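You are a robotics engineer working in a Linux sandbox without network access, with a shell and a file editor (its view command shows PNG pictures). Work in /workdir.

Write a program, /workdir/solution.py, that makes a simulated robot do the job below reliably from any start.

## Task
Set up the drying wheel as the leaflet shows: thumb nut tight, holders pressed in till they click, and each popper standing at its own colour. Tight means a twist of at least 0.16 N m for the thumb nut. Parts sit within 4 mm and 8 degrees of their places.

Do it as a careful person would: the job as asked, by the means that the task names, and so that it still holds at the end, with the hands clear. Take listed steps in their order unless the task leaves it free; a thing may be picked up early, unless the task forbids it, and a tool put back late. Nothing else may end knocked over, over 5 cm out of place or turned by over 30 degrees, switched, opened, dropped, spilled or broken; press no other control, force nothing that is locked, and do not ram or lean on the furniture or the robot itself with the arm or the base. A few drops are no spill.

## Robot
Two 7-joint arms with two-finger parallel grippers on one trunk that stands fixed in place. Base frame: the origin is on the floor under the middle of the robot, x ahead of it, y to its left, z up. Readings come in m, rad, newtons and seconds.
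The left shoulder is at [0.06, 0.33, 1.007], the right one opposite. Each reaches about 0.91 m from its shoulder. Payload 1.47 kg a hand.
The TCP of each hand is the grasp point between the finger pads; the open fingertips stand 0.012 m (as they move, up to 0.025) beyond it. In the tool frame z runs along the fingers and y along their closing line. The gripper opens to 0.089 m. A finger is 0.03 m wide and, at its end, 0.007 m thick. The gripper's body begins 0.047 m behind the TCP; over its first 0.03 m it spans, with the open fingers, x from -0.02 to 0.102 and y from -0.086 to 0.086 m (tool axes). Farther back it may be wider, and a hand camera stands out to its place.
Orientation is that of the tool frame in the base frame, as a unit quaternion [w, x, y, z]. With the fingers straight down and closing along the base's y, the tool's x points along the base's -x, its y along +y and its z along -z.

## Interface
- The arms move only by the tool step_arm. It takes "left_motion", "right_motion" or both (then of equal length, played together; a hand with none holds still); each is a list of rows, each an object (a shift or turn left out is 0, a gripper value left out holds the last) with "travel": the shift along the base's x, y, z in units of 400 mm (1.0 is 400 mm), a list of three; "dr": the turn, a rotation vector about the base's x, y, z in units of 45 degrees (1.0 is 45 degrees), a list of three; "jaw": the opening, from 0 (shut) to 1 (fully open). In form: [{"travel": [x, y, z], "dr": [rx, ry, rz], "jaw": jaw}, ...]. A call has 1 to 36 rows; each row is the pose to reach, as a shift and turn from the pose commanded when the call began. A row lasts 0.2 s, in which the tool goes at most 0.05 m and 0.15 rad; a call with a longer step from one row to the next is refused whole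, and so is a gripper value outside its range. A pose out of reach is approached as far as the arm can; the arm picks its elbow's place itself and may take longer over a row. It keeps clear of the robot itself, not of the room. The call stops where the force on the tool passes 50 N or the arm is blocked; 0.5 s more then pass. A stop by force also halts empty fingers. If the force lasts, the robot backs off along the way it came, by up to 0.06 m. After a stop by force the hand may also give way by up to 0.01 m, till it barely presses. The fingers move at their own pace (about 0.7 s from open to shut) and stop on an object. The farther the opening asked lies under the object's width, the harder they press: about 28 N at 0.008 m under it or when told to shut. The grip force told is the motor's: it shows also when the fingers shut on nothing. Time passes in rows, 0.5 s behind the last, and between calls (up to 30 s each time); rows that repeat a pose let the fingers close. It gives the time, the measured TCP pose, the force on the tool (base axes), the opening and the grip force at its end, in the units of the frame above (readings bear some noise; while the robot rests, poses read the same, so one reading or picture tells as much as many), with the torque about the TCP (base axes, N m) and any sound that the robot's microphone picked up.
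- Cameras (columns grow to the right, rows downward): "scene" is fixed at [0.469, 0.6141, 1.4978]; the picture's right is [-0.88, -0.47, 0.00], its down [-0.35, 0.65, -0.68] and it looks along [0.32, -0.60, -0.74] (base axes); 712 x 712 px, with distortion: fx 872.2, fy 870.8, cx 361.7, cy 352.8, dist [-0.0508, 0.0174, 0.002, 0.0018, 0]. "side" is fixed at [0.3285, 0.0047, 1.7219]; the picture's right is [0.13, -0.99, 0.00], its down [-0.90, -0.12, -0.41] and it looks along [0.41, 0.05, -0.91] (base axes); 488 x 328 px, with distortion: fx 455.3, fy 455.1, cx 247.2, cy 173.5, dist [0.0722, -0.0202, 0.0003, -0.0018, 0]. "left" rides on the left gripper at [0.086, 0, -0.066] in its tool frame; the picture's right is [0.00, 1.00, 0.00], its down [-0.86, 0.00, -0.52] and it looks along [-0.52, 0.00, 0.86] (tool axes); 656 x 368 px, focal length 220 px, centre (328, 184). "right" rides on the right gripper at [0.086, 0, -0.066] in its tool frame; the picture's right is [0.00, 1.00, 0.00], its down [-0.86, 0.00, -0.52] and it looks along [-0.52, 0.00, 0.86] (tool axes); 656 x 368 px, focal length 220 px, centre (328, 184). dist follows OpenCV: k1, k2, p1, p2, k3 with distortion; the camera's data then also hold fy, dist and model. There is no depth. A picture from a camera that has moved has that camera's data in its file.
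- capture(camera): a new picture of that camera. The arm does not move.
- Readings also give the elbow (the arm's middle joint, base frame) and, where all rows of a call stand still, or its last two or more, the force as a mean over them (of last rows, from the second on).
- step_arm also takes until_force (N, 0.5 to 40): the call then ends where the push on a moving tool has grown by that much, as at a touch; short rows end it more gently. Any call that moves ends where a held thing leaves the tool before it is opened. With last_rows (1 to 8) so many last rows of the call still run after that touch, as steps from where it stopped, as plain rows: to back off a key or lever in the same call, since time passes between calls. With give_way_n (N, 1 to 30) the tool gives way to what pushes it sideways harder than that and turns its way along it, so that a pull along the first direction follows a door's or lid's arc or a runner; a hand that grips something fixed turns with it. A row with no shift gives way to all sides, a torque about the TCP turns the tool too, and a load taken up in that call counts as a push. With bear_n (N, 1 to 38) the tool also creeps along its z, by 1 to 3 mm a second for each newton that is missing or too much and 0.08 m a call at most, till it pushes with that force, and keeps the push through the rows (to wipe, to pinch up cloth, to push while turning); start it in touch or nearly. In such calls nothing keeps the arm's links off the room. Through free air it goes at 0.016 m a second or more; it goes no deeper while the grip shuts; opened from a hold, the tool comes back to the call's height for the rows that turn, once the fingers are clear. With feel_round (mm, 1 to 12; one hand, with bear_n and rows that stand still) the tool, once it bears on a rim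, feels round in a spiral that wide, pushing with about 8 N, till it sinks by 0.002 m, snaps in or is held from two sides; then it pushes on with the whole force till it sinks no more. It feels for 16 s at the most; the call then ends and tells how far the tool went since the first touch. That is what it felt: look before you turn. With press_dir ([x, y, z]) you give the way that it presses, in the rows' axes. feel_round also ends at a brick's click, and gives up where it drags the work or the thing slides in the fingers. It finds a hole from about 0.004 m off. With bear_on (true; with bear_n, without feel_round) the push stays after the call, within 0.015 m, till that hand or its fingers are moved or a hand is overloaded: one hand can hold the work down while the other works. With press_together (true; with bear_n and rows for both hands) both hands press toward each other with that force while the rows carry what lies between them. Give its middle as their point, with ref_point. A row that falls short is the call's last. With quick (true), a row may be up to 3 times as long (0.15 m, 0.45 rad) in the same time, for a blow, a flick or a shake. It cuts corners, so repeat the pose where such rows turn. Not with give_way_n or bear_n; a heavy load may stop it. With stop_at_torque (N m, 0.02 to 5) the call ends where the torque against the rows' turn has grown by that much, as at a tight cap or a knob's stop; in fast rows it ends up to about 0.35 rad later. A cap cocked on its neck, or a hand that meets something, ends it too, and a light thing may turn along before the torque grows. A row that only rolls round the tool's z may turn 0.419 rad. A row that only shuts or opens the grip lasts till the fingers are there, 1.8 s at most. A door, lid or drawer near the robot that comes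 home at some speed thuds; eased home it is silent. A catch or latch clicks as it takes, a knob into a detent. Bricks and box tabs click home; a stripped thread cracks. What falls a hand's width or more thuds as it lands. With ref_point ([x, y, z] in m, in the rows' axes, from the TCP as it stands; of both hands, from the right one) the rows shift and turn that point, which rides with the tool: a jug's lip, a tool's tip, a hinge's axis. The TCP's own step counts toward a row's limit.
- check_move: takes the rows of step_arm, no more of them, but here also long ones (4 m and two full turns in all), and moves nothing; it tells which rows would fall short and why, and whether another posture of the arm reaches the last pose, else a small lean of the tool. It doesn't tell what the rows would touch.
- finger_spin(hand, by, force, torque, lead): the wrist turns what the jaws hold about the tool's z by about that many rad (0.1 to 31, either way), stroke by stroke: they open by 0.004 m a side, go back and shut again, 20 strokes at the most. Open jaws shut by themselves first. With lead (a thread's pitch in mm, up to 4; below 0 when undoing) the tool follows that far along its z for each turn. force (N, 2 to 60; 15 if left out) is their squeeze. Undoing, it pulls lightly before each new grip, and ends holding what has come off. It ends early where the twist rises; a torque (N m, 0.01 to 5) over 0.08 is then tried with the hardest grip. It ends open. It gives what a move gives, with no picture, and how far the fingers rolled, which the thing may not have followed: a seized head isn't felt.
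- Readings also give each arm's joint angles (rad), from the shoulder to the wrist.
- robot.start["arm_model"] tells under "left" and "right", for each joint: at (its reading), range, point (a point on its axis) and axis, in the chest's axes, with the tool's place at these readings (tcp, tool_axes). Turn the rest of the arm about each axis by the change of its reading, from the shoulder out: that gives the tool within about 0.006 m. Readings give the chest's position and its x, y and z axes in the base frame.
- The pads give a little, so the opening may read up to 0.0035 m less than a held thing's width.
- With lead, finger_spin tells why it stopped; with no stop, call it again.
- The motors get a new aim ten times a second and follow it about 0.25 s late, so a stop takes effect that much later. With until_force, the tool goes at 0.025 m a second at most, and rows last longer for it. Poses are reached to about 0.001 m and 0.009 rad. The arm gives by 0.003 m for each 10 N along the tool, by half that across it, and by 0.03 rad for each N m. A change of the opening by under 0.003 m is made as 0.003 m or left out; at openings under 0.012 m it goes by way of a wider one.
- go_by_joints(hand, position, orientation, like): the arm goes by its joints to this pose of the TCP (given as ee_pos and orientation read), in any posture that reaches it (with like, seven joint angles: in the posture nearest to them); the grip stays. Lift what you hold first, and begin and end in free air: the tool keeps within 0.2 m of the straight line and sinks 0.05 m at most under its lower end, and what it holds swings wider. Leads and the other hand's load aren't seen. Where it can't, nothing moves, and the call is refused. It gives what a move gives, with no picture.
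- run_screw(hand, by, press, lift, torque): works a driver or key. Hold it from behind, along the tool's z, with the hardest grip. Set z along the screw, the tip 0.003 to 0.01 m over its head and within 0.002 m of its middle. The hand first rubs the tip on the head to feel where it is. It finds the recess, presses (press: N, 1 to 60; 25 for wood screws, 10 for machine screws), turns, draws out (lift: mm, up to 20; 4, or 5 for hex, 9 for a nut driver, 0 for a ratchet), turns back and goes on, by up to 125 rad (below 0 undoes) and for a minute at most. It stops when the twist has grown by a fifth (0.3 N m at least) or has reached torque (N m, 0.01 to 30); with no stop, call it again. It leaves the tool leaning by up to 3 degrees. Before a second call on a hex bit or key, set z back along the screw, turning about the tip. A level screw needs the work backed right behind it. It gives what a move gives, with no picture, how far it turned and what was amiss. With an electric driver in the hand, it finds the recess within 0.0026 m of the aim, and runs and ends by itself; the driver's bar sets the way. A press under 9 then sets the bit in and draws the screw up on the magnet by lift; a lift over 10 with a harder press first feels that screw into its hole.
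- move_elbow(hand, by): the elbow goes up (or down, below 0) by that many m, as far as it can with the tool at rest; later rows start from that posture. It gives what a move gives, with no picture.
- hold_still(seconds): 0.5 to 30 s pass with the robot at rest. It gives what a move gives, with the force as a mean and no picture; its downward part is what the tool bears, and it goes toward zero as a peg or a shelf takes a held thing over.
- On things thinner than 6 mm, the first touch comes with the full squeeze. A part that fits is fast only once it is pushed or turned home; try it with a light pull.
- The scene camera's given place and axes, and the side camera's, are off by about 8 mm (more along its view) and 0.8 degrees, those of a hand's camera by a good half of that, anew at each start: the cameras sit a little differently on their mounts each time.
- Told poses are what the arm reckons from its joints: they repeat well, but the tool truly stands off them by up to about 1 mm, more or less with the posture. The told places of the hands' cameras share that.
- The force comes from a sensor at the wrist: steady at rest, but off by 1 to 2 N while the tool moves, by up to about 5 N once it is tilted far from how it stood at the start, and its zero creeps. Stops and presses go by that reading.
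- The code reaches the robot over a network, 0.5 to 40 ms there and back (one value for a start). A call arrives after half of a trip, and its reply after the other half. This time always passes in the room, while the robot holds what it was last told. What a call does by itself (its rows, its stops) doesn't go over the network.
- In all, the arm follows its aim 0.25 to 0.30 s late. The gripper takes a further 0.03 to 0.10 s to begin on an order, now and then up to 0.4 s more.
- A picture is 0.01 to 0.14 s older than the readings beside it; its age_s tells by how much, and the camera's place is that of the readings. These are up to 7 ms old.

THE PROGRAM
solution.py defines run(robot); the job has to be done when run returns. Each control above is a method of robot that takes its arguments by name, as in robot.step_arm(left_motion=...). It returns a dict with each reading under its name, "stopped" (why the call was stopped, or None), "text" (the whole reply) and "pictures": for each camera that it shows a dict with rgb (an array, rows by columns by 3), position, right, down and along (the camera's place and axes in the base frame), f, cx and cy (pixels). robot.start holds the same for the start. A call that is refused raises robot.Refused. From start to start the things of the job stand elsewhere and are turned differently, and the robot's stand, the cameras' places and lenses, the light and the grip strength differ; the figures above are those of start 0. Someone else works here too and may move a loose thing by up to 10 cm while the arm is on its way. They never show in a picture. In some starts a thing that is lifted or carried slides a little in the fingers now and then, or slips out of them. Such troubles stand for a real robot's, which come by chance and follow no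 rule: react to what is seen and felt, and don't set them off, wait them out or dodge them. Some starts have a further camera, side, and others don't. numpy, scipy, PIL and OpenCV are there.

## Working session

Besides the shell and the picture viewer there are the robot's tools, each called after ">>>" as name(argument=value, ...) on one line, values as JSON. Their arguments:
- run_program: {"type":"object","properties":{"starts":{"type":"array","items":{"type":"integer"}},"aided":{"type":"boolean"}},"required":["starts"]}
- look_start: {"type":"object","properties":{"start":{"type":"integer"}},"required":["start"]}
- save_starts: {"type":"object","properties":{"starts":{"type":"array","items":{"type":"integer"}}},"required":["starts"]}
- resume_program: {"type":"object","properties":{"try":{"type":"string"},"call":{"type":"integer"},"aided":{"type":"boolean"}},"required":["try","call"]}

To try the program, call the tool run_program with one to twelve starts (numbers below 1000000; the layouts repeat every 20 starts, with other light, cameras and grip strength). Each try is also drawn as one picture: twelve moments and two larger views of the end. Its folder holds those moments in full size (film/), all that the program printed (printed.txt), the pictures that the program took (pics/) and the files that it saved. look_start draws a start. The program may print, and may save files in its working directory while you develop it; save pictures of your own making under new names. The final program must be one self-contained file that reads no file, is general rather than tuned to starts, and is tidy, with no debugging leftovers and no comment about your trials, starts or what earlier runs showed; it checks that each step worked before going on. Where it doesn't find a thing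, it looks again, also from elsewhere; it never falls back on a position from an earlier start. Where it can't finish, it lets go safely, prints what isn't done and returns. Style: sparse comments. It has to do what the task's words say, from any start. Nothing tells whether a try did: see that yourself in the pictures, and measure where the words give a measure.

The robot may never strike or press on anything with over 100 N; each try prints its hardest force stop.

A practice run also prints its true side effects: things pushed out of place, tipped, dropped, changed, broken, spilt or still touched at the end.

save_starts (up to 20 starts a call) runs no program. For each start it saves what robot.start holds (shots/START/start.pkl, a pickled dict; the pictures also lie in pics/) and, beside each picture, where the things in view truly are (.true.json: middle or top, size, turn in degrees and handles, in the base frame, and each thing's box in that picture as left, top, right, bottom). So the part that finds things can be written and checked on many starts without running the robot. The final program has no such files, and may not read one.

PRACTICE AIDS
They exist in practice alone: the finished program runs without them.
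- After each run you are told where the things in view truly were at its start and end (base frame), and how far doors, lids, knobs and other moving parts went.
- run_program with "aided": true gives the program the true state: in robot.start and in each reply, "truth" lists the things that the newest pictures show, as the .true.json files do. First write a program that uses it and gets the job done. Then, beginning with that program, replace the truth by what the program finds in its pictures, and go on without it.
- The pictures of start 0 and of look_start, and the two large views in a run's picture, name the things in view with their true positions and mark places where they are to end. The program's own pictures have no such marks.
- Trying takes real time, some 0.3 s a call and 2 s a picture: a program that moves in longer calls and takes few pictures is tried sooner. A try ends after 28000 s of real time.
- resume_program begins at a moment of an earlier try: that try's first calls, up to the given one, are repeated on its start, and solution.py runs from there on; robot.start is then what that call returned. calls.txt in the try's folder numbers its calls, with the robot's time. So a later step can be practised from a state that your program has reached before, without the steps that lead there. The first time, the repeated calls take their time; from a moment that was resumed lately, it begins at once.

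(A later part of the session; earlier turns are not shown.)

```bash
cd /workdir; cat dev/p1_vision.py
```

```text
"""Set up the drying wheel: wheel, clamp collar, thumb nut, six holders, six poppers."""
import copy
from dataclasses import dataclass, field
from itertools import product

import cv2
import numpy as np
from scipy.ndimage import gaussian_filter1d
from scipy.optimize import least_squares, linear_sum_assignment
from scipy.spatial import ConvexHull
from scipy.spatial.transform import Rotation as Rot

UP = np.array([0.0, 0.0, 1.0])


class Trouble(Exception):
    """A step did not work."""


# ---------------------------------------------------------------- geometry

def level(angle):
    return np.array([np.cos(angle), np.sin(angle), 0.0])


def wrap(angle):
    return (angle + np.pi) % (2 * np.pi) - np.pi


def apart(a, b):
    return float(np.hypot(a[0] - b[0], a[1] - b[1]))


def circle(centre, radius, count):
    angles = np.arange(count) * 2 * np.pi / count
    return np.asarray(centre) + radius * np.stack([np.cos(angles), np.sin(angles), 0 * angles], -1)


@dataclass
class Pose:
    at: np.ndarray
    turn: Rot = field(default_factory=Rot.identity)

    def __call__(self, points):
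        return self.turn.apply(points) + self.at

    def __mul__(self, other):
        return Pose(self(other.at), self.turn * other.turn)

    def inverse(self):
        return Pose(-self.turn.inv().apply(self.at), self.turn.inv())

    def shifted(self, shift):
        return Pose(self.at + shift, self.turn)

    @property
    def axis(self):
        return self.turn.apply(UP)

    @property
    def tilt(self):
        return float(np.arccos(np.clip(self.axis[2], -1, 1)))

    @property
    def yaw(self):
        x = self.turn.apply([1, 0, 0])
        return float(np.arctan2(x[1], x[0]))


def upright(at, yaw=0.0):
    return Pose(np.array(at, float), Rot.from_euler('z', yaw))


# ---------------------------------------------------------------- the kit (sizes in m)

SEAT_CIRCLE, RING_RADIUS, WHEEL_RADIUS, DISC_HEIGHT, HUB_HEIGHT = 0.065, 0.0162, 0.085, 0.008, 0.016
PIN_OFFSET, PIN_HEIGHT, SHAFT_HEIGHT, THREAD_PITCH_MM = 0.013, 0.008, 0.041, 1.25
HOLDER_BODY, PEG_DEPTH = 0.022, 0.015
SEATS = np.array([SEAT_CIRCLE * level(np.radians(30 + 60 * k)) for k in range(6)])


@dataclass(eq=False)
class Shape:
    """A round part, with its origin in the middle of its upper face."""
    name: str
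    rims: list          # circles (centre, radius) on that face
    solids: list        # convex lathe profiles of (z, radius)
    rest: float         # height of that face over the mat as the kit is laid out
    width: float = 0.0  # where it is gripped
    dip: float = 0.0    # how far under that face the fingertips go
    outlined: bool = True

    @property
    def length(self):
        return -self.solids[-1][-1][0]

    @property
    def crown(self):
        return self.solids[0][0][0]


def tube(top, bottom, radius):
    return [(top, radius), (bottom, radius)]


def rims(*radii):
    return [((0, 0, 0), radius) for radius in radii]


MOTOR = Shape('motor', rims(0.0196), [tube(SHAFT_HEIGHT, 0, 0.004), tube(0, -0.012, 0.02), tube(-0.012, -0.062, 0.078)],
              rest=0.062, outlined=False)
WHEEL = Shape('wheel', [(seat, RING_RADIUS) for seat in SEATS],
              [tube(HUB_HEIGHT, 0, 0.021), tube(0, -DISC_HEIGHT, WHEEL_RADIUS)],
              rest=DISC_HEIGHT, width=0.042, dip=-0.003, outlined=False)
COLLAR = Shape('clamp collar', rims(0.0118, 0.0045), [tube(0, -0.008, 0.0118)], rest=0.008, width=0.0235, dip=0.006)
NUT = Shape('thumb nut', rims(0.0157, 0.0048), [tube(0, -0.016, 0.0157)], rest=0.016, width=0.032, dip=0.012)
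HOLDER = Shape('holder', rims(0.009, 0.0054), [tube(0, -HOLDER_BODY, 0.009), tube(-HOLDER_BODY, -0.03, 0.0045)],
               rest=0.034, width=0.018, dip=0.018)
POPPER = Shape('popper', rims(0.0103),
               [[(0, 0.0103), (-0.012, 0.0109), (-0.025, 0.011), (-0.04, 0.0103), (-0.057, 0.008), (-0.078, 0.0042)],
                tube(-0.078, -0.1, 0.004)], rest=0.104, width=0.022, dip=0.034)


@dataclass(eq=False)
class Part:
    shape: Shape
    pose: Pose
    colour: np.ndarray = None

    @property
    def top(self):
        return max(hull[:, 2].max() for hull in self.hulls())

    def hulls(self, extra=0.0):
        return [self.pose(np.vstack([circle((0, 0, z), r + extra, 16) for z, r in profile]))
                for profile in self.shape.solids]

    def cloud(self):
        rings = []
        for profile in self.shape.solids:
            heights, radii = np.array(profile[::-1]).T
            for z in np.arange(heights[-1], heights[0], -0.012):
                for radius in np.arange(np.interp(z, heights, radii), 0, -0.02):
                    rings.append(circle((0, 0, z), radius, 8 + int(400 * radius)))
        return self.pose(np.vstack(rings))


# ---------------------------------------------------------------- seeing

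class View:
    """A hand camera's picture. mount is the camera's true pose in its told frame."""

    def __init__(self, picture, mount, white, fingers):
        self.rgb = picture['rgb'].astype(np.float32) / np.float32(white)
        axes = np.array([picture['right'], picture['down'], picture['along']], float).T
        self.told = Pose(np.array(picture['position'], float), Rot.from_matrix(axes))
        self.focal = picture['f']
        self.middle = np.array([picture['cx'], picture['cy']]) - 0.5
        camera = self.told * mount
        self.eye, self.axes = camera.at, camera.turn.as_matrix()
        self.free = np.zeros(self.rgb.shape[:2], np.uint8)
        self.free[2:-2, 2:-2] = 1
        self.hide(fingers)

    def hide(self, hulls):
        for hull in hulls:
            corners = np.clip(self.project(hull), -5000, 5000)
            cv2.fillConvexPoly(self.free, cv2.convexHull(corners.round().astype(np.int32)), 0)

    def past(self, parts, height):
        """The same view without what these parts cover where they rise above this height."""
        view = copy.copy(self)
        view.free = self.free.copy()
        view.hide(hull for part in parts for hull in part.hulls(0.001) if hull[:, 2].max() > height + 0.004)
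        return view

    def project(self, points):
        local = (np.asarray(points) - self.eye) @ self.axes
        return self.focal * local[..., :2] / np.maximum(local[..., 2:], 1e-3) + self.middle

    def sample(self, pixels):
        grid = np.clip(pixels, -9, 9999).astype(np.float32).reshape(-1, pixels.shape[-2], 2)
        colours = cv2.remap(self.rgb, grid, None, cv2.INTER_CUBIC, borderMode=cv2.BORDER_REPLICATE)
        return np.maximum(colours, 0).reshape(pixels.shape[:-1] + (3,))

    def shows(self, pixels):
        index = np.clip(pixels.round(), 0, np.array(self.free.shape[::-1]) - 1).astype(int)
        return self.free[index[..., 1], index[..., 0]] > 0

    def colour(self, points):
        """Median colour of the points that are in sight, or None."""
        pixels = self.project(points)
        seen = self.shows(pixels)
        return np.median(self.sample(pixels)[seen], axis=0) + 1 if seen.mean() > 0.3 else None


class Plan:
    """A view redrawn as a map of one horizontal plane."""

    def __init__(self, view, centre, half, cell):
        steps = np.arange(-half, half + cell / 2, cell)
        self.points = np.stack(np.broadcast_arrays(centre[0] + steps[None], centre[1] + steps[:, None], centre[2]), -1)
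        pixels = view.project(self.points)
        self.cell, seen = cell, view.shows(pixels)
        shade = cv2.GaussianBlur(np.log(view.sample(pixels) + 12), (0, 0), 0.9)
        gx, gy = (cv2.Sobel(shade, cv2.CV_32F, *d, scale=1 / 8) for d in ((1, 0), (0, 1)))
        power = (gx * gx + gy * gy).sum(2)
        floor = 4 * np.median(power[seen]) + 2e-5 if seen.any() else 1.0
        weight = (seen / (power + floor)).astype(np.float32)
        self.grain = [(gx * gx - gy * gy).sum(2) * weight, (2 * gx * gy).sum(2) * weight]

    def roundness(self, radius):
        """For each cell, how much of a circle of this radius round it is edge (at most 1)."""
        reach = int(radius / self.cell) + 3
        y, x = np.mgrid[-reach:reach + 1, -reach:reach + 1]
        band = np.exp(-0.5 * ((np.hypot(x, y) - radius / self.cell) / 0.6) ** 2)
        angle = 2 * np.arctan2(y, x)
        return sum(cv2.filter2D(grain, -1, (band * wave(angle) / band.sum()).astype(np.float32))
                   for grain, wave in zip(self.grain, (np.cos, np.sin)))

    def peaks(self, score, least, most=30):
        tops = np.argwhere((score >= cv2.dilate(score, np.ones((7, 7), np.uint8))) & (score > least))
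        tops = sorted(map(tuple, tops), key=lambda top: -score[top])[:most]
        return [self.points[top] for top in tops]


def outline(view, shape, pose):
    """Points (in the part's frame) and picture normals of the edges that the part should show."""
    points, normals = [], []

    def add(ring, keep=True):
        pixels = view.project(pose(ring))
        along = np.roll(pixels, -1, 0) - np.roll(pixels, 1, 0)
        normal = np.stack([along[:, 1], -along[:, 0]], -1) / (np.linalg.norm(along, axis=1)[:, None] + 1e-9)
        keep = keep & view.shows(pixels)
        points.append(ring[keep])
        normals.append(normal[keep])

    for centre, radius in shape.rims:
        add(circle(centre, radius, 40 if radius > 0.006 else 24))
    hidden = [view.project(pose(circle(*shape.rims[0], 40)))]
    for profile in shape.solids if shape.outlined else ():
        knots = np.vstack([circle((0, 0, z), r, 48) for z, r in profile])
        pixels = view.project(pose(knots)).astype(np.float32)
        order = cv2.convexHull(pixels, returnPoints=False)[:, 0]
        order = np.append(order, order[0])
        path = np.append(0, np.cumsum(np.linalg.norm(np.diff(pixels[order], axis=0), axis=1)))
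        marks = np.linspace(0, path[-1], int(np.clip(path[-1] / 2.5, 8, 120)), endpoint=False)
        ring = np.stack([np.interp(marks, path, knots[order, k]) for k in range(3)], -1)
        keep = np.ones(len(ring), bool)
        for cover in hidden:
            cover = cv2.convexHull(cover.astype(np.float32))
            keep &= [cv2.pointPolygonTest(cover, tuple(p), True) < -1 for p in view.project(pose(ring))]
        add(ring, keep)
        hidden.append(pixels)
    return np.vstack(points), np.vstack(normals)


def nearest_edges(view, pixels, normals, width):
    """Offsets along the normals to the clearest edge within width pixels; nan where there is none."""
    steps = np.arange(-width - 1, width + 1.01, 0.25)
    strips = np.sqrt(view.sample(pixels[:, None] + steps[None, :, None] * normals[:, None]) + 4)
    slope = np.linalg.norm(gaussian_filter1d(strips, 2.5, axis=1, order=1), axis=2) * 4
    crest = np.zeros_like(slope)
    inner = slope[:, 1:-1]
    crest[:, 1:-1] = inner * (inner > slope[:, :-2]) * (inner >= slope[:, 2:])
    best = np.clip((crest * np.exp(-0.5 * (steps / width) ** 2)).argmax(1), 1, len(steps) - 2)
    before, top, after = (slope[np.arange(len(best)), best + k] for k in (-1, 0, 1))
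    offset = steps[best] + 0.125 * (before - after) / np.minimum(before - 2 * top + after, -1e-6)
    return np.where((crest[np.arange(len(best)), best] > 0.4) & (np.abs(offset) <= width + 0.5), offset, np.nan)


def track(views, shape, start, freedom, widths=(4, 2.5, 1.5, 1.5)):
    """Fit a part's edges. Each row of freedom is one standard deviation of (shift, turn) from start.
    Gives the pose and the share of edge points that were met."""
    def posed(x):
        change = x @ freedom
        return Pose(start.at + change[:3], Rot.from_rotvec(change[3:]) * start.turn)

    x, met = np.zeros(len(freedom)), 0.0
    for width in widths:
        pose, matches, expected = posed(x), [], 0
        for view in views:
            points, normals = outline(view, shape, pose)
            if len(points):
                pixels = view.project(pose(points))
                offset = nearest_edges(view, pixels, normals, width)
                found = np.isfinite(offset)
                if found.any():
                    matches.append((view, points[found], normals[found], (pixels + offset[:, None] * normals)[found]))
                expected += len(points)
        if sum(len(match[1]) for match in matches) < 12:
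            return pose, 0.0

        def misses(x):
            pose = posed(x)
            return np.concatenate([((view.project(pose(p)) - edge) * n).sum(1) for view, p, n, edge in matches])

        for _ in range(3):
            miss = misses(x)
            slope = np.stack([(misses(x + step) - miss) * 100 for step in np.eye(len(x)) / 100], -1)
            weighted = slope.T / (1 + (miss / (0.3 * width)) ** 2)
            x = x - np.linalg.solve(weighted @ slope + np.eye(len(x)), weighted @ miss + x)
        met = float((np.abs(misses(x)) < 0.7).sum() / expected)
    return posed(x), met


def loose(across=0.0, height=0.0, tilt=0.0, yaw=0.0):
    spread = np.diag([across, across, height, tilt, tilt, yaw])
    return spread[spread.any(1)]


def saturation(colour):
    return 1 - colour.min() / colour.max()


def find_wheel(view, centre, half, heights):
    """The best level hexagon of seat rings in the view (its yaw up to a sixth of a turn), or None."""
    best = (0.4, None)
    for z in heights:
        plan = Plan(view, (centre[0], centre[1], z), half + WHEEL_RADIUS, 0.002)
        rings = cv2.dilate(plan.roundness(RING_RADIUS), np.ones((3, 3), np.uint8))
        for yaw in np.radians(np.arange(0, 60, 3)):
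            cells = (upright((0, 0, 0), yaw)(SEATS) / plan.cell).round().astype(int)
            score = sum(np.roll(rings, (-y, -x), (0, 1)) for x, y, _ in cells) / 6
            top = np.unravel_index(score.argmax(), score.shape)
            if score[top] > best[0]:
                best = (score[top], upright(plan.points[top], yaw))
    if best[1] is None:
        return None
    pose, _ = track([view], WHEEL, best[1], loose(0.01, 0.01, 0.02, 0.1), (6, 4))
    pose, met = track([view], WHEEL, pose, loose(0.01, 0.01, 0.05, 0.1), (2.5, 1.5))
    return pose if met > 0.55 else None


def facing_like(wheel, other):
    """The wheel's pose, counted by sixths of a turn to face as the other does."""
    return wheel * upright((0, 0, 0), round(wrap(other.yaw - wheel.yaw) / (np.pi / 3)) * np.pi / 3)


def pin_hole_facing(view, wheel):
    """The wheel's pose with its x axis through the hub's pin hole, or None."""
    turns = [wheel * upright((0, 0, 0), k * np.pi / 3) for k in range(6)]
    shades = [view.colour(pose(circle((PIN_OFFSET, 0, HUB_HEIGHT), 0.0015, 8))) for pose in turns]
    shades = np.array([np.inf if shade is None else shade.mean() for shade in shades])
    darkest, second = np.sort(shades)[:2]
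    return turns[shades.argmin()] if np.isfinite(second) and darkest < 0.8 * second else None


def pin_facing(views, flange):
    """The flange's pose with its x axis through the red drive pin, or None."""
    redness = np.zeros(120)
    for view in views:
        for z in np.linspace(0.3, 0.9, 4) * PIN_HEIGHT:
            pixels = view.project(circle(flange.at + z * UP, PIN_OFFSET, 120))
            r, g, b = (view.sample(pixels) + 8).T
            redness += view.shows(pixels) * np.clip(r / np.maximum(g, b) - 1.3, 0, 0.7) / (4 * len(views))
    pointer = redness ** 2 @ circle((0, 0, 0), 1, 120)
    if redness.max() < 0.2 or np.linalg.norm(pointer) < 0.9 * (redness ** 2).sum():
        return None
    return upright(flange.at, np.arctan2(pointer[1], pointer[0]))


def face_colour(view, shape, pose):
    return view.colour(pose(circle((0, 0, 0), 0.75 * shape.rims[0][1], 20)))


def resembles(view, shape, pose):
    """Whether the shades of a round thing are those of this kind of part."""
    if shape is MOTOR:
        return pin_facing([view], pose) is not None
    face, hole = face_colour(view, shape, pose), view.colour(pose(circle((0, 0, 0), 0.002, 8)))
    if face is None or hole is None:
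        return False
    if shape is POPPER:
        return saturation(face) > 0.3
    if shape is NUT:
        around = view.colour(pose(circle((0, 0, 0), 0.024, 24)))
        return saturation(face) < 0.35 and around is not None and face.mean() < 1.1 * around.mean()
    return saturation(face) < 0.35 and face.mean() > 1.5 * hole.mean()


def agreement(view, shape, pose):
    """The share of the part's edges that the view shows where they should be."""
    points, normals = outline(view, shape, pose)
    if len(points) < 16:
        return 0.0
    return float((np.abs(nearest_edges(view, view.project(pose(points)), normals, 1.5)) < 0.9).mean())


def find_parts(views, shape, centre, half):
    """Upright parts of this kind with their faces at the centre's height, the clearest first.
    Where there are several views, the best three count."""
    plans = [Plan(view, centre, half, 0.001) for view in views]
    scores = [np.mean([plan.roundness(radius) for _, radius in shape.rims], axis=0) for plan in plans]
    found = []
    for point in plans[0].peaks(np.sort(scores, axis=0)[-3:].mean(0), 0.2):
        near = [view for view in views if view.shows(view.project(point))]
        near = sorted(near, key=lambda view: apart(view.eye, point))[:4]
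        if len(near) >= min(len(views), 2) and any(resembles(view, shape, upright(point)) for view in near):
            pose, _ = track(near, shape, upright(point), loose(0.002, 0.001), (2, 1.5, 1.5))
            shares = sorted(agreement(view, shape, pose) * resembles(view, shape, pose) for view in near)
            found.append((np.mean(shares[-3:]), pose))
    return [pose for share, pose in sorted(found, key=lambda item: -item[0]) if share > 0.45]


def camera_mount(sightings):
    """The camera's mount error and the wheel's pose from (view, wheel as seen) pairs.
    Also gives the misfit, in units of what the arm's own errors explain."""
    first = sightings[0][1]

    def unpack(x):
        wheel = Pose(first.at + x[6:9], Rot.from_rotvec(x[9:]) * upright(UP, first.yaw).turn)
        return Pose(x[:3], Rot.from_rotvec(x[3:6])), wheel

    def misses(x):
        mount, wheel = unpack(x)
        rows = [x[:3] / (0.004, 0.004, 0.01), x[3:6] / 0.005, x[9:11] / 0.002]
        for view, seen in sightings:
            off = wheel.inverse() * view.told * mount * view.told.inverse() * facing_like(seen, first)
            rows += [off.at / 0.0006, off.turn.as_rotvec() / 0.004]
        return np.concatenate(rows)

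    fit = least_squares(misses, np.zeros(12), x_scale=1e-3)
    return *unpack(fit.x), float(np.sqrt(np.mean(fit.fun[8:] ** 2)))
```

```bash
cd /workdir; cat dev/p2_hand.py dev/p3_job.py
```

```text
# ---------------------------------------------------------------- the hands

CAMERA_AT = np.array([0.086, 0.0, -0.066])
CAMERA_AXIS = np.array([-0.5172, 0.0, 0.8559])
CAMERA_DOWN = np.radians(31)  # the lean at which the camera looks straight down
FINGERS_DOWN = Rot.from_quat([1, 0, 0, 0])
FULL_GAP = 0.089


def attitude(head, lean, roll=0.0):
    """head is the side that the camera is on; lean tips the fingers toward it."""
    return Rot.from_euler('ZYX', [head, -lean, roll]) * FINGERS_DOWN


def fingertip(gap):
    """How far the fingertips stand beyond the TCP at this opening."""
    return np.sqrt(0.055 ** 2 - (gap / 2 - 0.0088) ** 2) - 0.030


def finger_hulls(gap):
    """Corner points of the convex pieces of both fingers, in the tool frame."""
    tip, pad = fingertip(gap), gap / 2
    blade = [(0.0155, pad, pad + 0.0075, tip + 0.0005), (0.0165, pad, pad + 0.013, tip - 0.038)]
    knuckle = [(0.019, pad, pad + 0.022, tip - 0.036), (0.019, pad, pad + 0.042, tip - 0.058),
               (0.019, 0.012, 0.05, -0.085)]
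    return [np.array([(sx * x, side * y, z) for x, near, far, z in piece for sx in (-1, 1) for y in (near, far)])
            for piece in (blade, knuckle) for side in (-1, 1)]


def clearance(tool, gap, points):
    """The least distance from the points to the hand; below zero inside it."""
    tip, pad = fingertip(gap), gap / 2
    boxes = np.array([[(-0.016, 0, tip - 0.038), (0.016, pad + 0.011, tip)],
                      [(-0.019, 0, tip - 0.05), (0.019, pad + 0.028, tip - 0.036)],
                      [(-0.02, 0, -0.077), (0.02, pad + 0.042, tip - 0.05)],
                      [(0.0, 0, -0.1), (0.105, 0.025, -0.047)],
                      [(-0.04, 0, -0.25), (0.04, 0.06, -0.077)]])
    boxes[:, 0, 1] = -boxes[:, 1, 1]
    beyond = np.abs(tool.inverse()(points)[:, None] - boxes.mean(1)) - (boxes[:, 1] - boxes[:, 0]) / 2
    return float((np.linalg.norm(np.maximum(beyond, 0), axis=2) + np.minimum(beyond.max(2), 0)).min(initial=1))


def aimed(point, distance, head, lean):
    """The tool pose at which the camera has the point in its middle."""
    turn = attitude(head, lean)
    return Pose(point - turn.apply(CAMERA_AT + distance * CAMERA_AXIS), turn)


def grip_on(shape, lean):
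    """The tool's pose in the frame of an upright part that it holds."""
    tips = 0.015 * abs(np.sin(lean)) - shape.dip
    half = min(shape.crown - tips, 0.024) / 2
    turn = attitude(0, lean)
    return Pose((tips + half) * UP - turn.apply(UP) * (fingertip(shape.width) - half / np.cos(lean)), turn)


def heard(reply, sound):
    return any(line.startswith('heard') and sound in line for line in reply['text'].splitlines())


class Hand:
    def __init__(self, robot, side):
        self.robot, self.side = robot, side
        self.sign = 1 if side == 'left' else -1
        self.shoulder = np.add(robot.start['chest position'], robot.start['arm_model'][side]['point'][0])
        self.mount, self.white, self.calibrated = Pose(np.zeros(3)), np.ones(3), False
        self.load, self.grip = None, None
        self.read(robot.start)

    def read(self, reply):
        w, x, y, z = reply[self.side + '_orientation']
        self.tool = Pose(np.array(reply[self.side + '_ee_pos'], float), Rot.from_quat([x, y, z, w]))
        self.gap, self.joints = reply[self.side + '_finger_gap'], reply[self.side + '_joint angles']
        self.force = np.array(reply[self.side + '_contact_force'], float)
        if self.load:
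            self.load.pose = self.tool * self.grip
        return reply

    def look(self):
        picture = self.robot.capture(camera=self.side)['pictures'][self.side]
        return View(picture, self.mount, self.white, [self.tool(hull) for hull in finger_hulls(self.gap)])

    def bearing(self, point):
        return float(np.arctan2(point[1] - self.shoulder[1], point[0] - self.shoulder[0]))

    def spare_reach(self, tool):
        wrist = tool((0, 0, -0.247)) - self.shoulder
        return 0.6488 - float(np.hypot(wrist[2], np.hypot(wrist[0], wrist[1]) - 0.076))

    def angles(self, tool):
        """Head, lean and roll, with the head counted within the range of the wrist."""
        head, pitch, roll = (tool.turn * FINGERS_DOWN).as_euler('ZYX')
        middle = -0.3 * self.sign
        return np.array([middle + wrap(head - middle), -pitch, roll])

    def play(self, rows, **options):
        return self.read(self.robot.step_arm(**{self.side + '_motion': rows}, **options))

    def move(self, goal, gap=None, stride=0.04, settle=0, **options):
        """Go straight to the goal. Tells whether something stopped the hand."""
        start, angles = self.tool, self.angles(self.tool)
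        shift, swing = goal.at - start.at, self.angles(goal) - angles
        count = int(max(np.linalg.norm(shift) / stride, np.abs(swing).sum() / 0.14)) + 1
        if count + settle > 36 or abs(swing[0]) > 2.8:
            midway = Pose(start.at + shift / 2, attitude(*(angles + swing / 2)))
            return self.move(midway, gap, stride, **options) or self.move(goal, gap, stride, settle, **options)
        rows = []
        for share in np.minimum(np.arange(1, count + settle + 1) / count, 1):
            turn = attitude(*(angles + share * swing)) * start.turn.inv()
            rows.append({'travel': (share * shift / 0.4).tolist(), 'dr': (turn.as_rotvec() / (np.pi / 4)).tolist()})
            if gap is not None:
                rows[-1]['jaw'] = gap / FULL_GAP
        return bool(self.play(rows, **options)['stopped'])

    def go(self, goal, gap=None, exact=False):
        """A move through free air."""
        if self.move(goal, gap, settle=2 if exact else 1):
            raise Trouble('the %s hand was stopped on its way' % self.side)
        if exact and np.linalg.norm(goal.at - self.tool.at) > 0.0003:
            self.move(goal, settle=1)
        if np.linalg.norm(goal.at - self.tool.at) > 0.01:
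            raise Trouble('the %s hand fell short of its goal' % self.side)

    def unfold(self, goal):
        """Go to the goal in the posture that keeps the joints far from their ends over the table."""
        x, y, z, w = goal.turn.as_quat().tolist()
        self.read(self.robot.go_by_joints(hand=self.side, position=goal.at.tolist(), orientation=[w, x, y, z],
                                          like=[-0.3, 0.4, 0, 1.4, 0, 1.3, 0]))

    def jaws(self, gap):
        self.play([{'jaw': gap / FULL_GAP}] * 2)

    def bear(self, force, **options):
        """Press straight down with this force."""
        return self.play([{'travel': [0, 0, 0]}] * 5, bear_n=force, press_dir=[0, 0, -1], **options)

    def nudge(self, shift, **options):
        """Shift the commanded pose, which a push holds apart from the measured one, and come to rest."""
        count = int(np.linalg.norm(shift) / 0.004) + 1
        shares = np.minimum(np.arange(1, count + 3) / count, 1)
        return self.play([{'travel': (share * shift / 0.4).tolist()} for share in shares], **options)

    def press(self, most, onward):
        """Push straight down in small steps until a click, the force most, or until onward(force) is false.
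        The arm would give outward under the load, so each step also leans against that. Tells whether it clicked."""
        start, rest, told = self.tool.at, self.force, np.zeros(3)
        flat = np.array([1, 1, 0])
        way = -(UP + 0.7 * self.tool.axis * flat + 0.08 * level(self.bearing(start)))
        clicked = False
        for _ in range(25):
            push = self.force - rest
            if clicked or push[2] > most or not onward(push[2]):
                break
            shift = 0.0035 * way + (0.0002 * push + 0.5 * (start - self.tool.at)) * flat
            reply = self.nudge(shift)
            told += shift
            clicked = heard(reply, 'snap') or heard(reply, 'click')
            if reply['stopped']:
                return clicked
        self.nudge(self.tool.at - start - told + 0.0001 * max(self.force[2] - rest[2], 0) * UP)
        return clicked

    def hold(self, part):
        self.load, self.grip = part, self.tool.inverse() * part.pose

    def release(self, gap):
        self.load = None
        self.jaws(gap)

    def placing(self, pose):
        """The tool pose that puts the load at this pose."""
        return pose * self.grip.inverse()


# ---------------------------------------------------------------- the job

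# Where the camera looks down from (x, y), in rounds; later rounds are for what has not been found.
LOOKOUTS = [[(0.60, -0.15), (0.72, -0.15), (0.76, 0.05), (0.74, 0.18), (0.66, 0.24), (0.58, 0.18), (0.62, 0.02)],
            [(0.48, -0.28), (0.48, -0.08), (0.48, 0.12), (0.60, -0.36), (0.76, -0.28)]]
# Head (from the arm's bearing) and lean in degrees, and distance, of the looks that calibrate a camera.
CALIBRATION_LOOKS = [(0, 31, 0.24), (-65, 12, 0.18), (0, 31, 0.18), (0, 8, 0.18), (65, 12, 0.18), (110, 0, 0.18),
                     (-110, 0, 0.18)]
OPENING = 0.018  # how much wider than a part the fingers open


def standing(base, point, yaw):
    """The pose at a point of the base, square to it and facing yaw."""
    return base * upright(point, yaw - base.yaw)


def distance_to_path(points, start, end):
    way = (end - start)[:2]
    share = np.clip((points - start)[:, :2] @ way / (way @ way + 1e-9), 0, 1)
    return np.linalg.norm((points - start)[:, :2] - share[:, None] * way, axis=1)


class Job:
    def __init__(self, robot):
        self.robot = robot
        self.hands = [Hand(robot, 'right'), Hand(robot, 'left')]
        self.busy = None
        self.mat = None
        self.parts = []
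        self.wheel = self.motor = None
        self.ring_colours = None
        self.mounted = []
        self.seated, self.standing = {}, {}
        self.done = []

    # ---- moving about

    def others(self, *parts):
        return [part for part in self.parts if part not in parts]

    def spares(self, shape):
        return [part for part in self.parts if part.shape is shape and part not in self.mounted]

    def passing_height(self, start, goal, load=None, grip=None):
        """A TCP height at which the hand and its load clear everything between two poses."""
        height = self.mat + 0.15
        for part in self.others(load):
            points = np.vstack(part.hulls())
            near = distance_to_path(points, start.at, goal.at) < 0.1
            height = max(height, points[near, 2].max(initial=0) + 0.045)
            if load:
                hanging = Part(load.shape, start * grip)
                below = start.at[2] - np.vstack(hanging.hulls())[:, 2].min()
                radius = max(r for profile in load.shape.solids for _, r in profile)
                near = distance_to_path(points, hanging.pose.at, goal(grip.at)) < radius + 0.025
                height = max(height, points[near, 2].max(initial=0) + below + 0.015)
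        return height

    def travel(self, hand, goal, gap=None):
        """Up, across and down."""
        height = self.passing_height(hand.tool, goal, hand.load, hand.grip)
        for tool in (hand.tool, goal):
            if tool.at[2] < height - 0.002:
                hand.go(tool.shifted((height - tool.at[2]) * UP), gap if tool is goal else None)
        hand.go(goal, gap)

    def park(self, hand):
        goal = Pose(hand.shoulder + 0.5 * level(0.3 * hand.sign) + 0.03 * UP, attitude(0, 0))
        if hand.tool.at[2] < goal.at[2] - 0.06:
            self.travel(hand, goal)
        if hand.joints[1] < 0:
            hand.unfold(goal)
        elif apart(hand.tool.at, goal.at) > 0.01:
            hand.go(goal)

    def use(self, hand):
        """Give this hand the table to itself."""
        if self.busy is not hand:
            self.park(self.hands[hand is self.hands[0]])
            self.park(hand)
            self.busy = hand
        if self.wheel and not hand.calibrated:
            self.calibrate(hand)

    def look_down(self, hand, point, distance):
        """A picture from straight above, or None where the arm does not reach."""
        tool = aimed(np.array(point), distance, 0.5 * hand.bearing(point), CAMERA_DOWN)
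        if hand.spare_reach(tool) < 0.005:
            return None
        if self.mat is None:
            hand.go(tool)
        else:
            self.travel(hand, tool.shifted(max(self.passing_height(tool, tool) - tool.at[2], 0) * UP), FULL_GAP)
        return hand.look()

    # ---- finding things

    def search_wheel(self):
        for x, y in sum(LOOKOUTS, []):
            hand = self.hands[y > 0]
            self.use(hand)
            view = self.look_down(hand, (x, y, hand.shoulder[2]), 0.12)
            if view:
                heights = np.arange(0.6, 0.9, 0.015) if self.mat is None else self.mat + np.arange(-0.01, 0.1, 0.015)
                pose = find_wheel(view, view.eye, 0.3, heights)
                if pose:
                    return pose
        raise Trouble('the wheel is not in sight')

    def calibrate(self, hand):
        """Measure how the hand's camera sits on its mount, from several looks at the wheel."""
        hand.mount, hand.white = Pose(np.zeros(3)), np.ones(3)
        centre, sightings = self.wheel.pose.at, []
        for head, lean, distance in CALIBRATION_LOOKS:
            tool = aimed(centre, distance, hand.bearing(centre) + np.radians(head) * -hand.sign, np.radians(lean))
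            while hand.spare_reach(tool) < 0.008:
                tool = tool.shifted(-0.005 * level(hand.bearing(centre)))
            if sightings:
                hand.go(tool)
            else:
                self.travel(hand, tool, FULL_GAP)
            view = hand.look()
            seen = find_wheel(view, centre, 0.04, centre[2] + np.arange(-0.024, 0.025, 0.008))
            if seen:
                sightings.append((view, seen))
                centre = sightings[0][1].at
            if len(sightings) == 6:
                break
        if len(sightings) < 4:
            raise Trouble('the wheel is not where it was seen')
        mount, pose, misfit = camera_mount(sightings)
        if misfit > 1.5:
            raise Trouble('the looks at the wheel do not agree')
        view, seen = sightings[0]
        white = view.colour(seen(circle((0, 0, 0), 0.038, 36)))
        hand.mount, hand.white, hand.calibrated = mount, white / white.mean(), True
        self.wheel.pose = facing_like(pose, self.wheel.pose)

    def meet_wheel(self):
        pose = self.search_wheel()
        self.mat = pose.at[2] - DISC_HEIGHT
        self.wheel = Part(WHEEL, pose)
        self.parts = [self.wheel]
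        hand = min(self.hands, key=lambda hand: apart(hand.shoulder, pose.at))
        self.use(hand)
        self.mat = self.wheel.pose.at[2] - DISC_HEIGHT
        self.read_wheel(hand)

    def read_wheel(self, hand):
        """Find the wheel's pin hole and the colours of its rings."""
        for distance in (0.2, 0.26):
            view = self.look_down(hand, self.wheel.pose.at, distance)
            pose = view and find_wheel(view, self.wheel.pose.at, 0.11, [self.mat + DISC_HEIGHT])
            pose = pose and pin_hole_facing(view, pose)
            colours = pose and [view.colour(pose(circle(seat, 0.012, 24))) for seat in SEATS]
            if colours and all(colour is not None for colour in colours):
                self.wheel.pose, self.ring_colours = upright(pose.at, pose.yaw), colours
                return
        raise Trouble('the pin hole and rings of the wheel cannot be made out')

    def take_stock(self, wanted):
        """Look over the table until as many loose parts of each shape are seen as wanted."""
        hand, views = self.busy, []
        for lookouts in LOOKOUTS:
            views += filter(None, (self.look_down(hand, (x, y, self.mat), 0.31) for x, y in lookouts))
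            middle = np.mean([view.eye for view in views], axis=0)
            for shape, count in wanted.items():
                self.parts = self.others(*self.spares(shape))
                poses = find_parts(views, shape, (middle[0], middle[1], self.mat + shape.rest), 0.42)
                for pose in poses:
                    if len(self.spares(shape)) < count and not self.taken(pose.at):
                        self.parts.append(Part(shape, pose))
                        if shape is POPPER:
                            colours = [face_colour(view, shape, pose) for view in views if apart(view.eye, pose.at) < 0.25]
                            self.parts[-1].colour = max((c for c in colours if c is not None), key=saturation)
            if all(len(self.spares(shape)) == count for shape, count in wanted.items()):
                return
        raise Trouble('not in sight: ' + ', '.join(s.name for s, n in wanted.items() if len(self.spares(s)) < n))

    def taken(self, point):
        """Whether a known part already stands at this place."""
        return any(apart(point, part.pose.at) < max(r for profile in part.shape.solids for _, r in profile) * 0.8 + 0.008
                   for part in self.parts)

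    def measure_motor(self, hand):
        flange = self.motor.pose.at
        views = [self.look_down(hand, flange, 0.19)]
        poses = find_parts(views, MOTOR, flange, 0.12)
        if not poses:
            raise Trouble('the motor is not where it was seen')
        flange = poses[0].at
        for head in (0.7, -0.7):
            tool = aimed(flange, 0.19, hand.bearing(flange) + head, np.radians(12))
            if hand.spare_reach(tool) > 0.005:
                self.travel(hand, tool)
                views.append(hand.look())
        pose, met = track(views, MOTOR, poses[0], loose(0.002, 0.002), (2, 1.5, 1.5))
        pose = pin_facing(views[:1], pose)
        if met < 0.5 or not pose:
            raise Trouble("the motor's flange and pin cannot be made out")
        self.motor.pose = pose

    def follow(self, view, part, spread=(0.003, 0.0005)):
        """Update a part that should be about where it was. Tells whether it is."""
        view = view.past(self.others(part), part.pose.at[2])
        pose, met = track([view], part.shape, part.pose, loose(*spread), (6, 4, 2.5, 1.5, 1.5))
        if met < 0.5:
            return False
        if part is self.wheel:
            for rider in [*self.seated.values(), *self.standing.values()]:
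                rider.pose = pose * part.pose.inverse() * rider.pose
        part.pose = pose
        return True

    def follow_wheel(self, view):
        if not self.follow(view, self.wheel, (0.002, 0.001, 0.01, 0.06)):
            raise Trouble('the wheel is not where it was seen')

    def follow_load(self, hand, view):
        """Measure how the load sits in the fingers."""
        part = hand.load
        x, y, _ = hand.tool.turn.as_matrix().T
        arm = part.pose.at - hand.tool((0, 0, 0.015))
        freedom = np.array([[*(0.001 * x), 0, 0, 0], [*(0.001 * y), 0, 0, 0], [*(0.002 * part.pose.axis), 0, 0, 0],
                            [*np.cross(0.03 * y, arm), *(0.03 * y)], [*np.cross(0.01 * x, arm), *(0.01 * x)]])
        if part.shape is WHEEL:
            freedom = np.vstack([freedom, [0, 0, 0, 0, 0, 0.03]])
        pose, met = track([view], part.shape, part.pose, freedom)
        if met < 0.4:
            raise Trouble('the %s does not sit in the fingers as it did' % part.shape.name)
        part.pose = pose
        hand.hold(part)

    def follow_popper(self, view, seat, swings=1):
        """Measure how a popper leans in its holder. Gives how far its top is off, or None if it is not there."""
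        popper = self.popper_for[seat]
        foot = upright(self.seated[seat].pose.at - PEG_DEPTH * UP)
        view = view.past(self.others(popper), foot.at[2] + POPPER.length + 0.01)
        freedom = np.vstack([[[*np.cross(axis, POPPER.length * UP), *axis] for axis in 0.05 * np.eye(3)[:2]],
                             loose(0.0005, 0.0005)])
        leans = [np.zeros(3), *circle((0, 0, 0), 0.07, 6)][:swings]
        starts = [foot * Pose(np.zeros(3), Rot.from_rotvec(lean)) * upright(POPPER.length * UP) for lean in leans]
        pose, met = max((track([view], POPPER, start, freedom, (6, 4, 2.5, 1.5, 1.5)) for start in starts),
                        key=lambda fit: fit[1])
        if met < 0.35:
            return None
        popper.pose = pose
        return (pose.at - foot.at) * (1, 1, 0)

    # ---- picking and placing

    def fence(self):
        """Points round the kit that stand for whatever is beside it."""
        corners = self.kit[ConvexHull(self.kit).vertices]
        posts = np.vstack([np.linspace(a, b, int(apart(a, b) / 0.012) + 2)
                           for a, b in zip(corners, np.roll(corners, 1, 0))])
        return np.vstack([np.column_stack([posts, np.full(len(posts), self.mat + z)]) for z in (0.06, 0.08, 0.1)])

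    def crowding(self, part, point):
        """A function that rates how near a hand comes to other things while it has the part at this point."""
        shape, clouds = part.shape, []
        for points in (np.vstack([other.cloud() for other in self.others(part)]), self.fence()):
            off = np.linalg.norm(points[:, :2] - point[:2], axis=1)
            clouds.append(points[(off > shape.width / 2) & (off < 0.16) & (points[:, 2] > point[2] - shape.dip)])

        def rate(tool):
            kit, fence = (clearance(tool, shape.width + OPENING, points) for points in clouds)
            return 200 * max(0.012 - kit, 0) + 60 * max(0.008 - fence, 0)
        return rate

    def plan(self, part, place, hands=None):
        """The cost, hand, lean and heads at both ends of the best way to take a part to its place."""
        shape, best = part.shape, (np.inf,)
        ends = (part.pose.at, place.at)
        crowding = [self.crowding(part, end) for end in ends]
        heads = np.radians(np.arange(-120, 121, 10))
        for hand, lean in product(hands or self.hands, np.radians(np.arange(0, 33, 4))):
            grip = grip_on(shape, lean)
            bite_lost = 0.015 * np.sin(lean) / (shape.crown + shape.dip)
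            tools = [upright(end, hand.bearing(end)) * grip for end in ends]
            if bite_lost > 0.5 or min(hand.spare_reach(tool) for tool in tools) < 0:
                continue
            height = self.passing_height(*tools, part, grip.inverse())

            def cost(k, head):
                tool, swing = upright(ends[k], head) * grip, abs(head - hand.bearing(ends[k]))
                spare = min(hand.spare_reach(tool), hand.spare_reach(tool.shifted((height - tool.at[2]) * UP)))
                if spare < 0.004 or swing > 2.3:
                    return np.inf
                return crowding[k](tool) + 50 * max(0.025 - spare, 0) + 0.1 * swing

            first = hand.bearing(ends[0]) + heads
            second = first + wrap(place.yaw - part.pose.yaw) if shape is WHEEL else hand.bearing(ends[1]) + heads
            picks, puts = (np.array([cost(k, head) for head in row]) for k, row in enumerate((first, second)))
            i, j = [(picks + puts).argmin()] * 2 if shape is WHEEL else (picks.argmin(), puts.argmin())
            total = picks[i] + puts[j] + lean + 3 * bite_lost + 0.3 * (hand is not self.busy)
            if total < best[0]:
                best = (total, hand, lean, first[i], second[j])
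        if not np.isfinite(best[0]):
            raise Trouble('the %s is out of reach' % shape.name)
        return best

    def relocate(self, hand, part):
        """Look for a part that the hand hovers over."""
        if self.follow(hand.look(), part):
            return
        if part.shape is WHEEL:
            return self.read_wheel(hand)
        view = self.look_down(hand, part.pose.at, 0.2)
        self.parts.remove(part)
        poses = [pose for pose in find_parts([view], part.shape, part.pose.at, 0.13) if not self.taken(pose.at)]
        self.parts.append(part)
        if not poses:
            raise Trouble('the %s is not where it was seen' % part.shape.name)
        part.pose = poses[0]

    def take(self, part, place, hands=None):
        """Pick up a part for this place. Gives the hand and the yaw at which to put the part there."""
        shape = part.shape
        for _ in range(4):
            _, hand, lean, head, last_head = self.plan(part, place, hands)
            self.use(hand)
            grip, planned = grip_on(shape, lean), part.pose
            above = (shape.crown + shape.dip + 0.012) * UP
            self.travel(hand, upright(part.pose.at + above, head) * grip, shape.width + OPENING)
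            hover = hand.tool
            self.relocate(hand, part)
            if hand.tool is not hover or apart(planned.at, part.pose.at) > 0.008:
                continue
            hand.go(upright(part.pose.at + above, head) * grip, exact=True)
            if hand.move(upright(part.pose.at, head) * grip, stride=0.005, settle=2, until_force=6):
                raise Trouble('the fingers met something beside the %s' % shape.name)
            if not self.follow(hand.look(), part, (0.002, 0.0005)):
                continue
            hand.jaws(0)
            if abs(hand.gap - shape.width + 0.001) > 0.003:
                hand.jaws(shape.width + OPENING)
                continue
            if shape is not WHEEL:
                part.pose = upright(part.pose.at, head)
            hand.hold(part)
            hand.grip.at[1] = 0
            hand.move(hand.tool.shifted(0.025 * UP), stride=0.008)
            return hand, place.yaw if shape is WHEEL else last_head
        raise Trouble('the %s could not be gripped' % shape.name)

    def hover(self, hand, place, height, follow_base, aside=0.0):
        """Bring the load over its place. One picture shows both the load and the base that it goes on."""
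        def over(shift=0.0):
            return hand.placing(place().shifted(height * UP - shift * level(place().yaw)))

        self.travel(hand, over(aside))
        for _ in range(3):
            view = hand.look()
            self.follow_load(hand, view)
            follow_base(view)
            if np.linalg.norm(over(aside).at - hand.tool.at) < 0.003:
                return hand.go(over(), exact=True)
            hand.go(over(aside))
        raise Trouble('the %s does not come to rest over its place' % hand.load.shape.name)

    def lower(self, hand, place, force, beyond=0.003, near=0.003, **options):
        """Lower the load until it touches. Gives how far it then stands above its place."""
        above = hand.load.pose.at[2] - place.at[2]
        for _ in range(5):
            stopped = hand.move(hand.tool.shifted(-(above + beyond) * UP), stride=0.0016, settle=2, until_force=force,
                                **options)
            before, above = above, hand.load.pose.at[2] - place.at[2]
            if not stopped or above < near or before - above < 0.0005:
                break
        return above

    def leave(self, hand):
        """Let go of the load and rise clear of it."""
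        shape = hand.load.shape
        hand.release(shape.width + OPENING)
        hand.go(hand.tool.shifted((shape.crown + shape.dip + 0.012) * UP))
```

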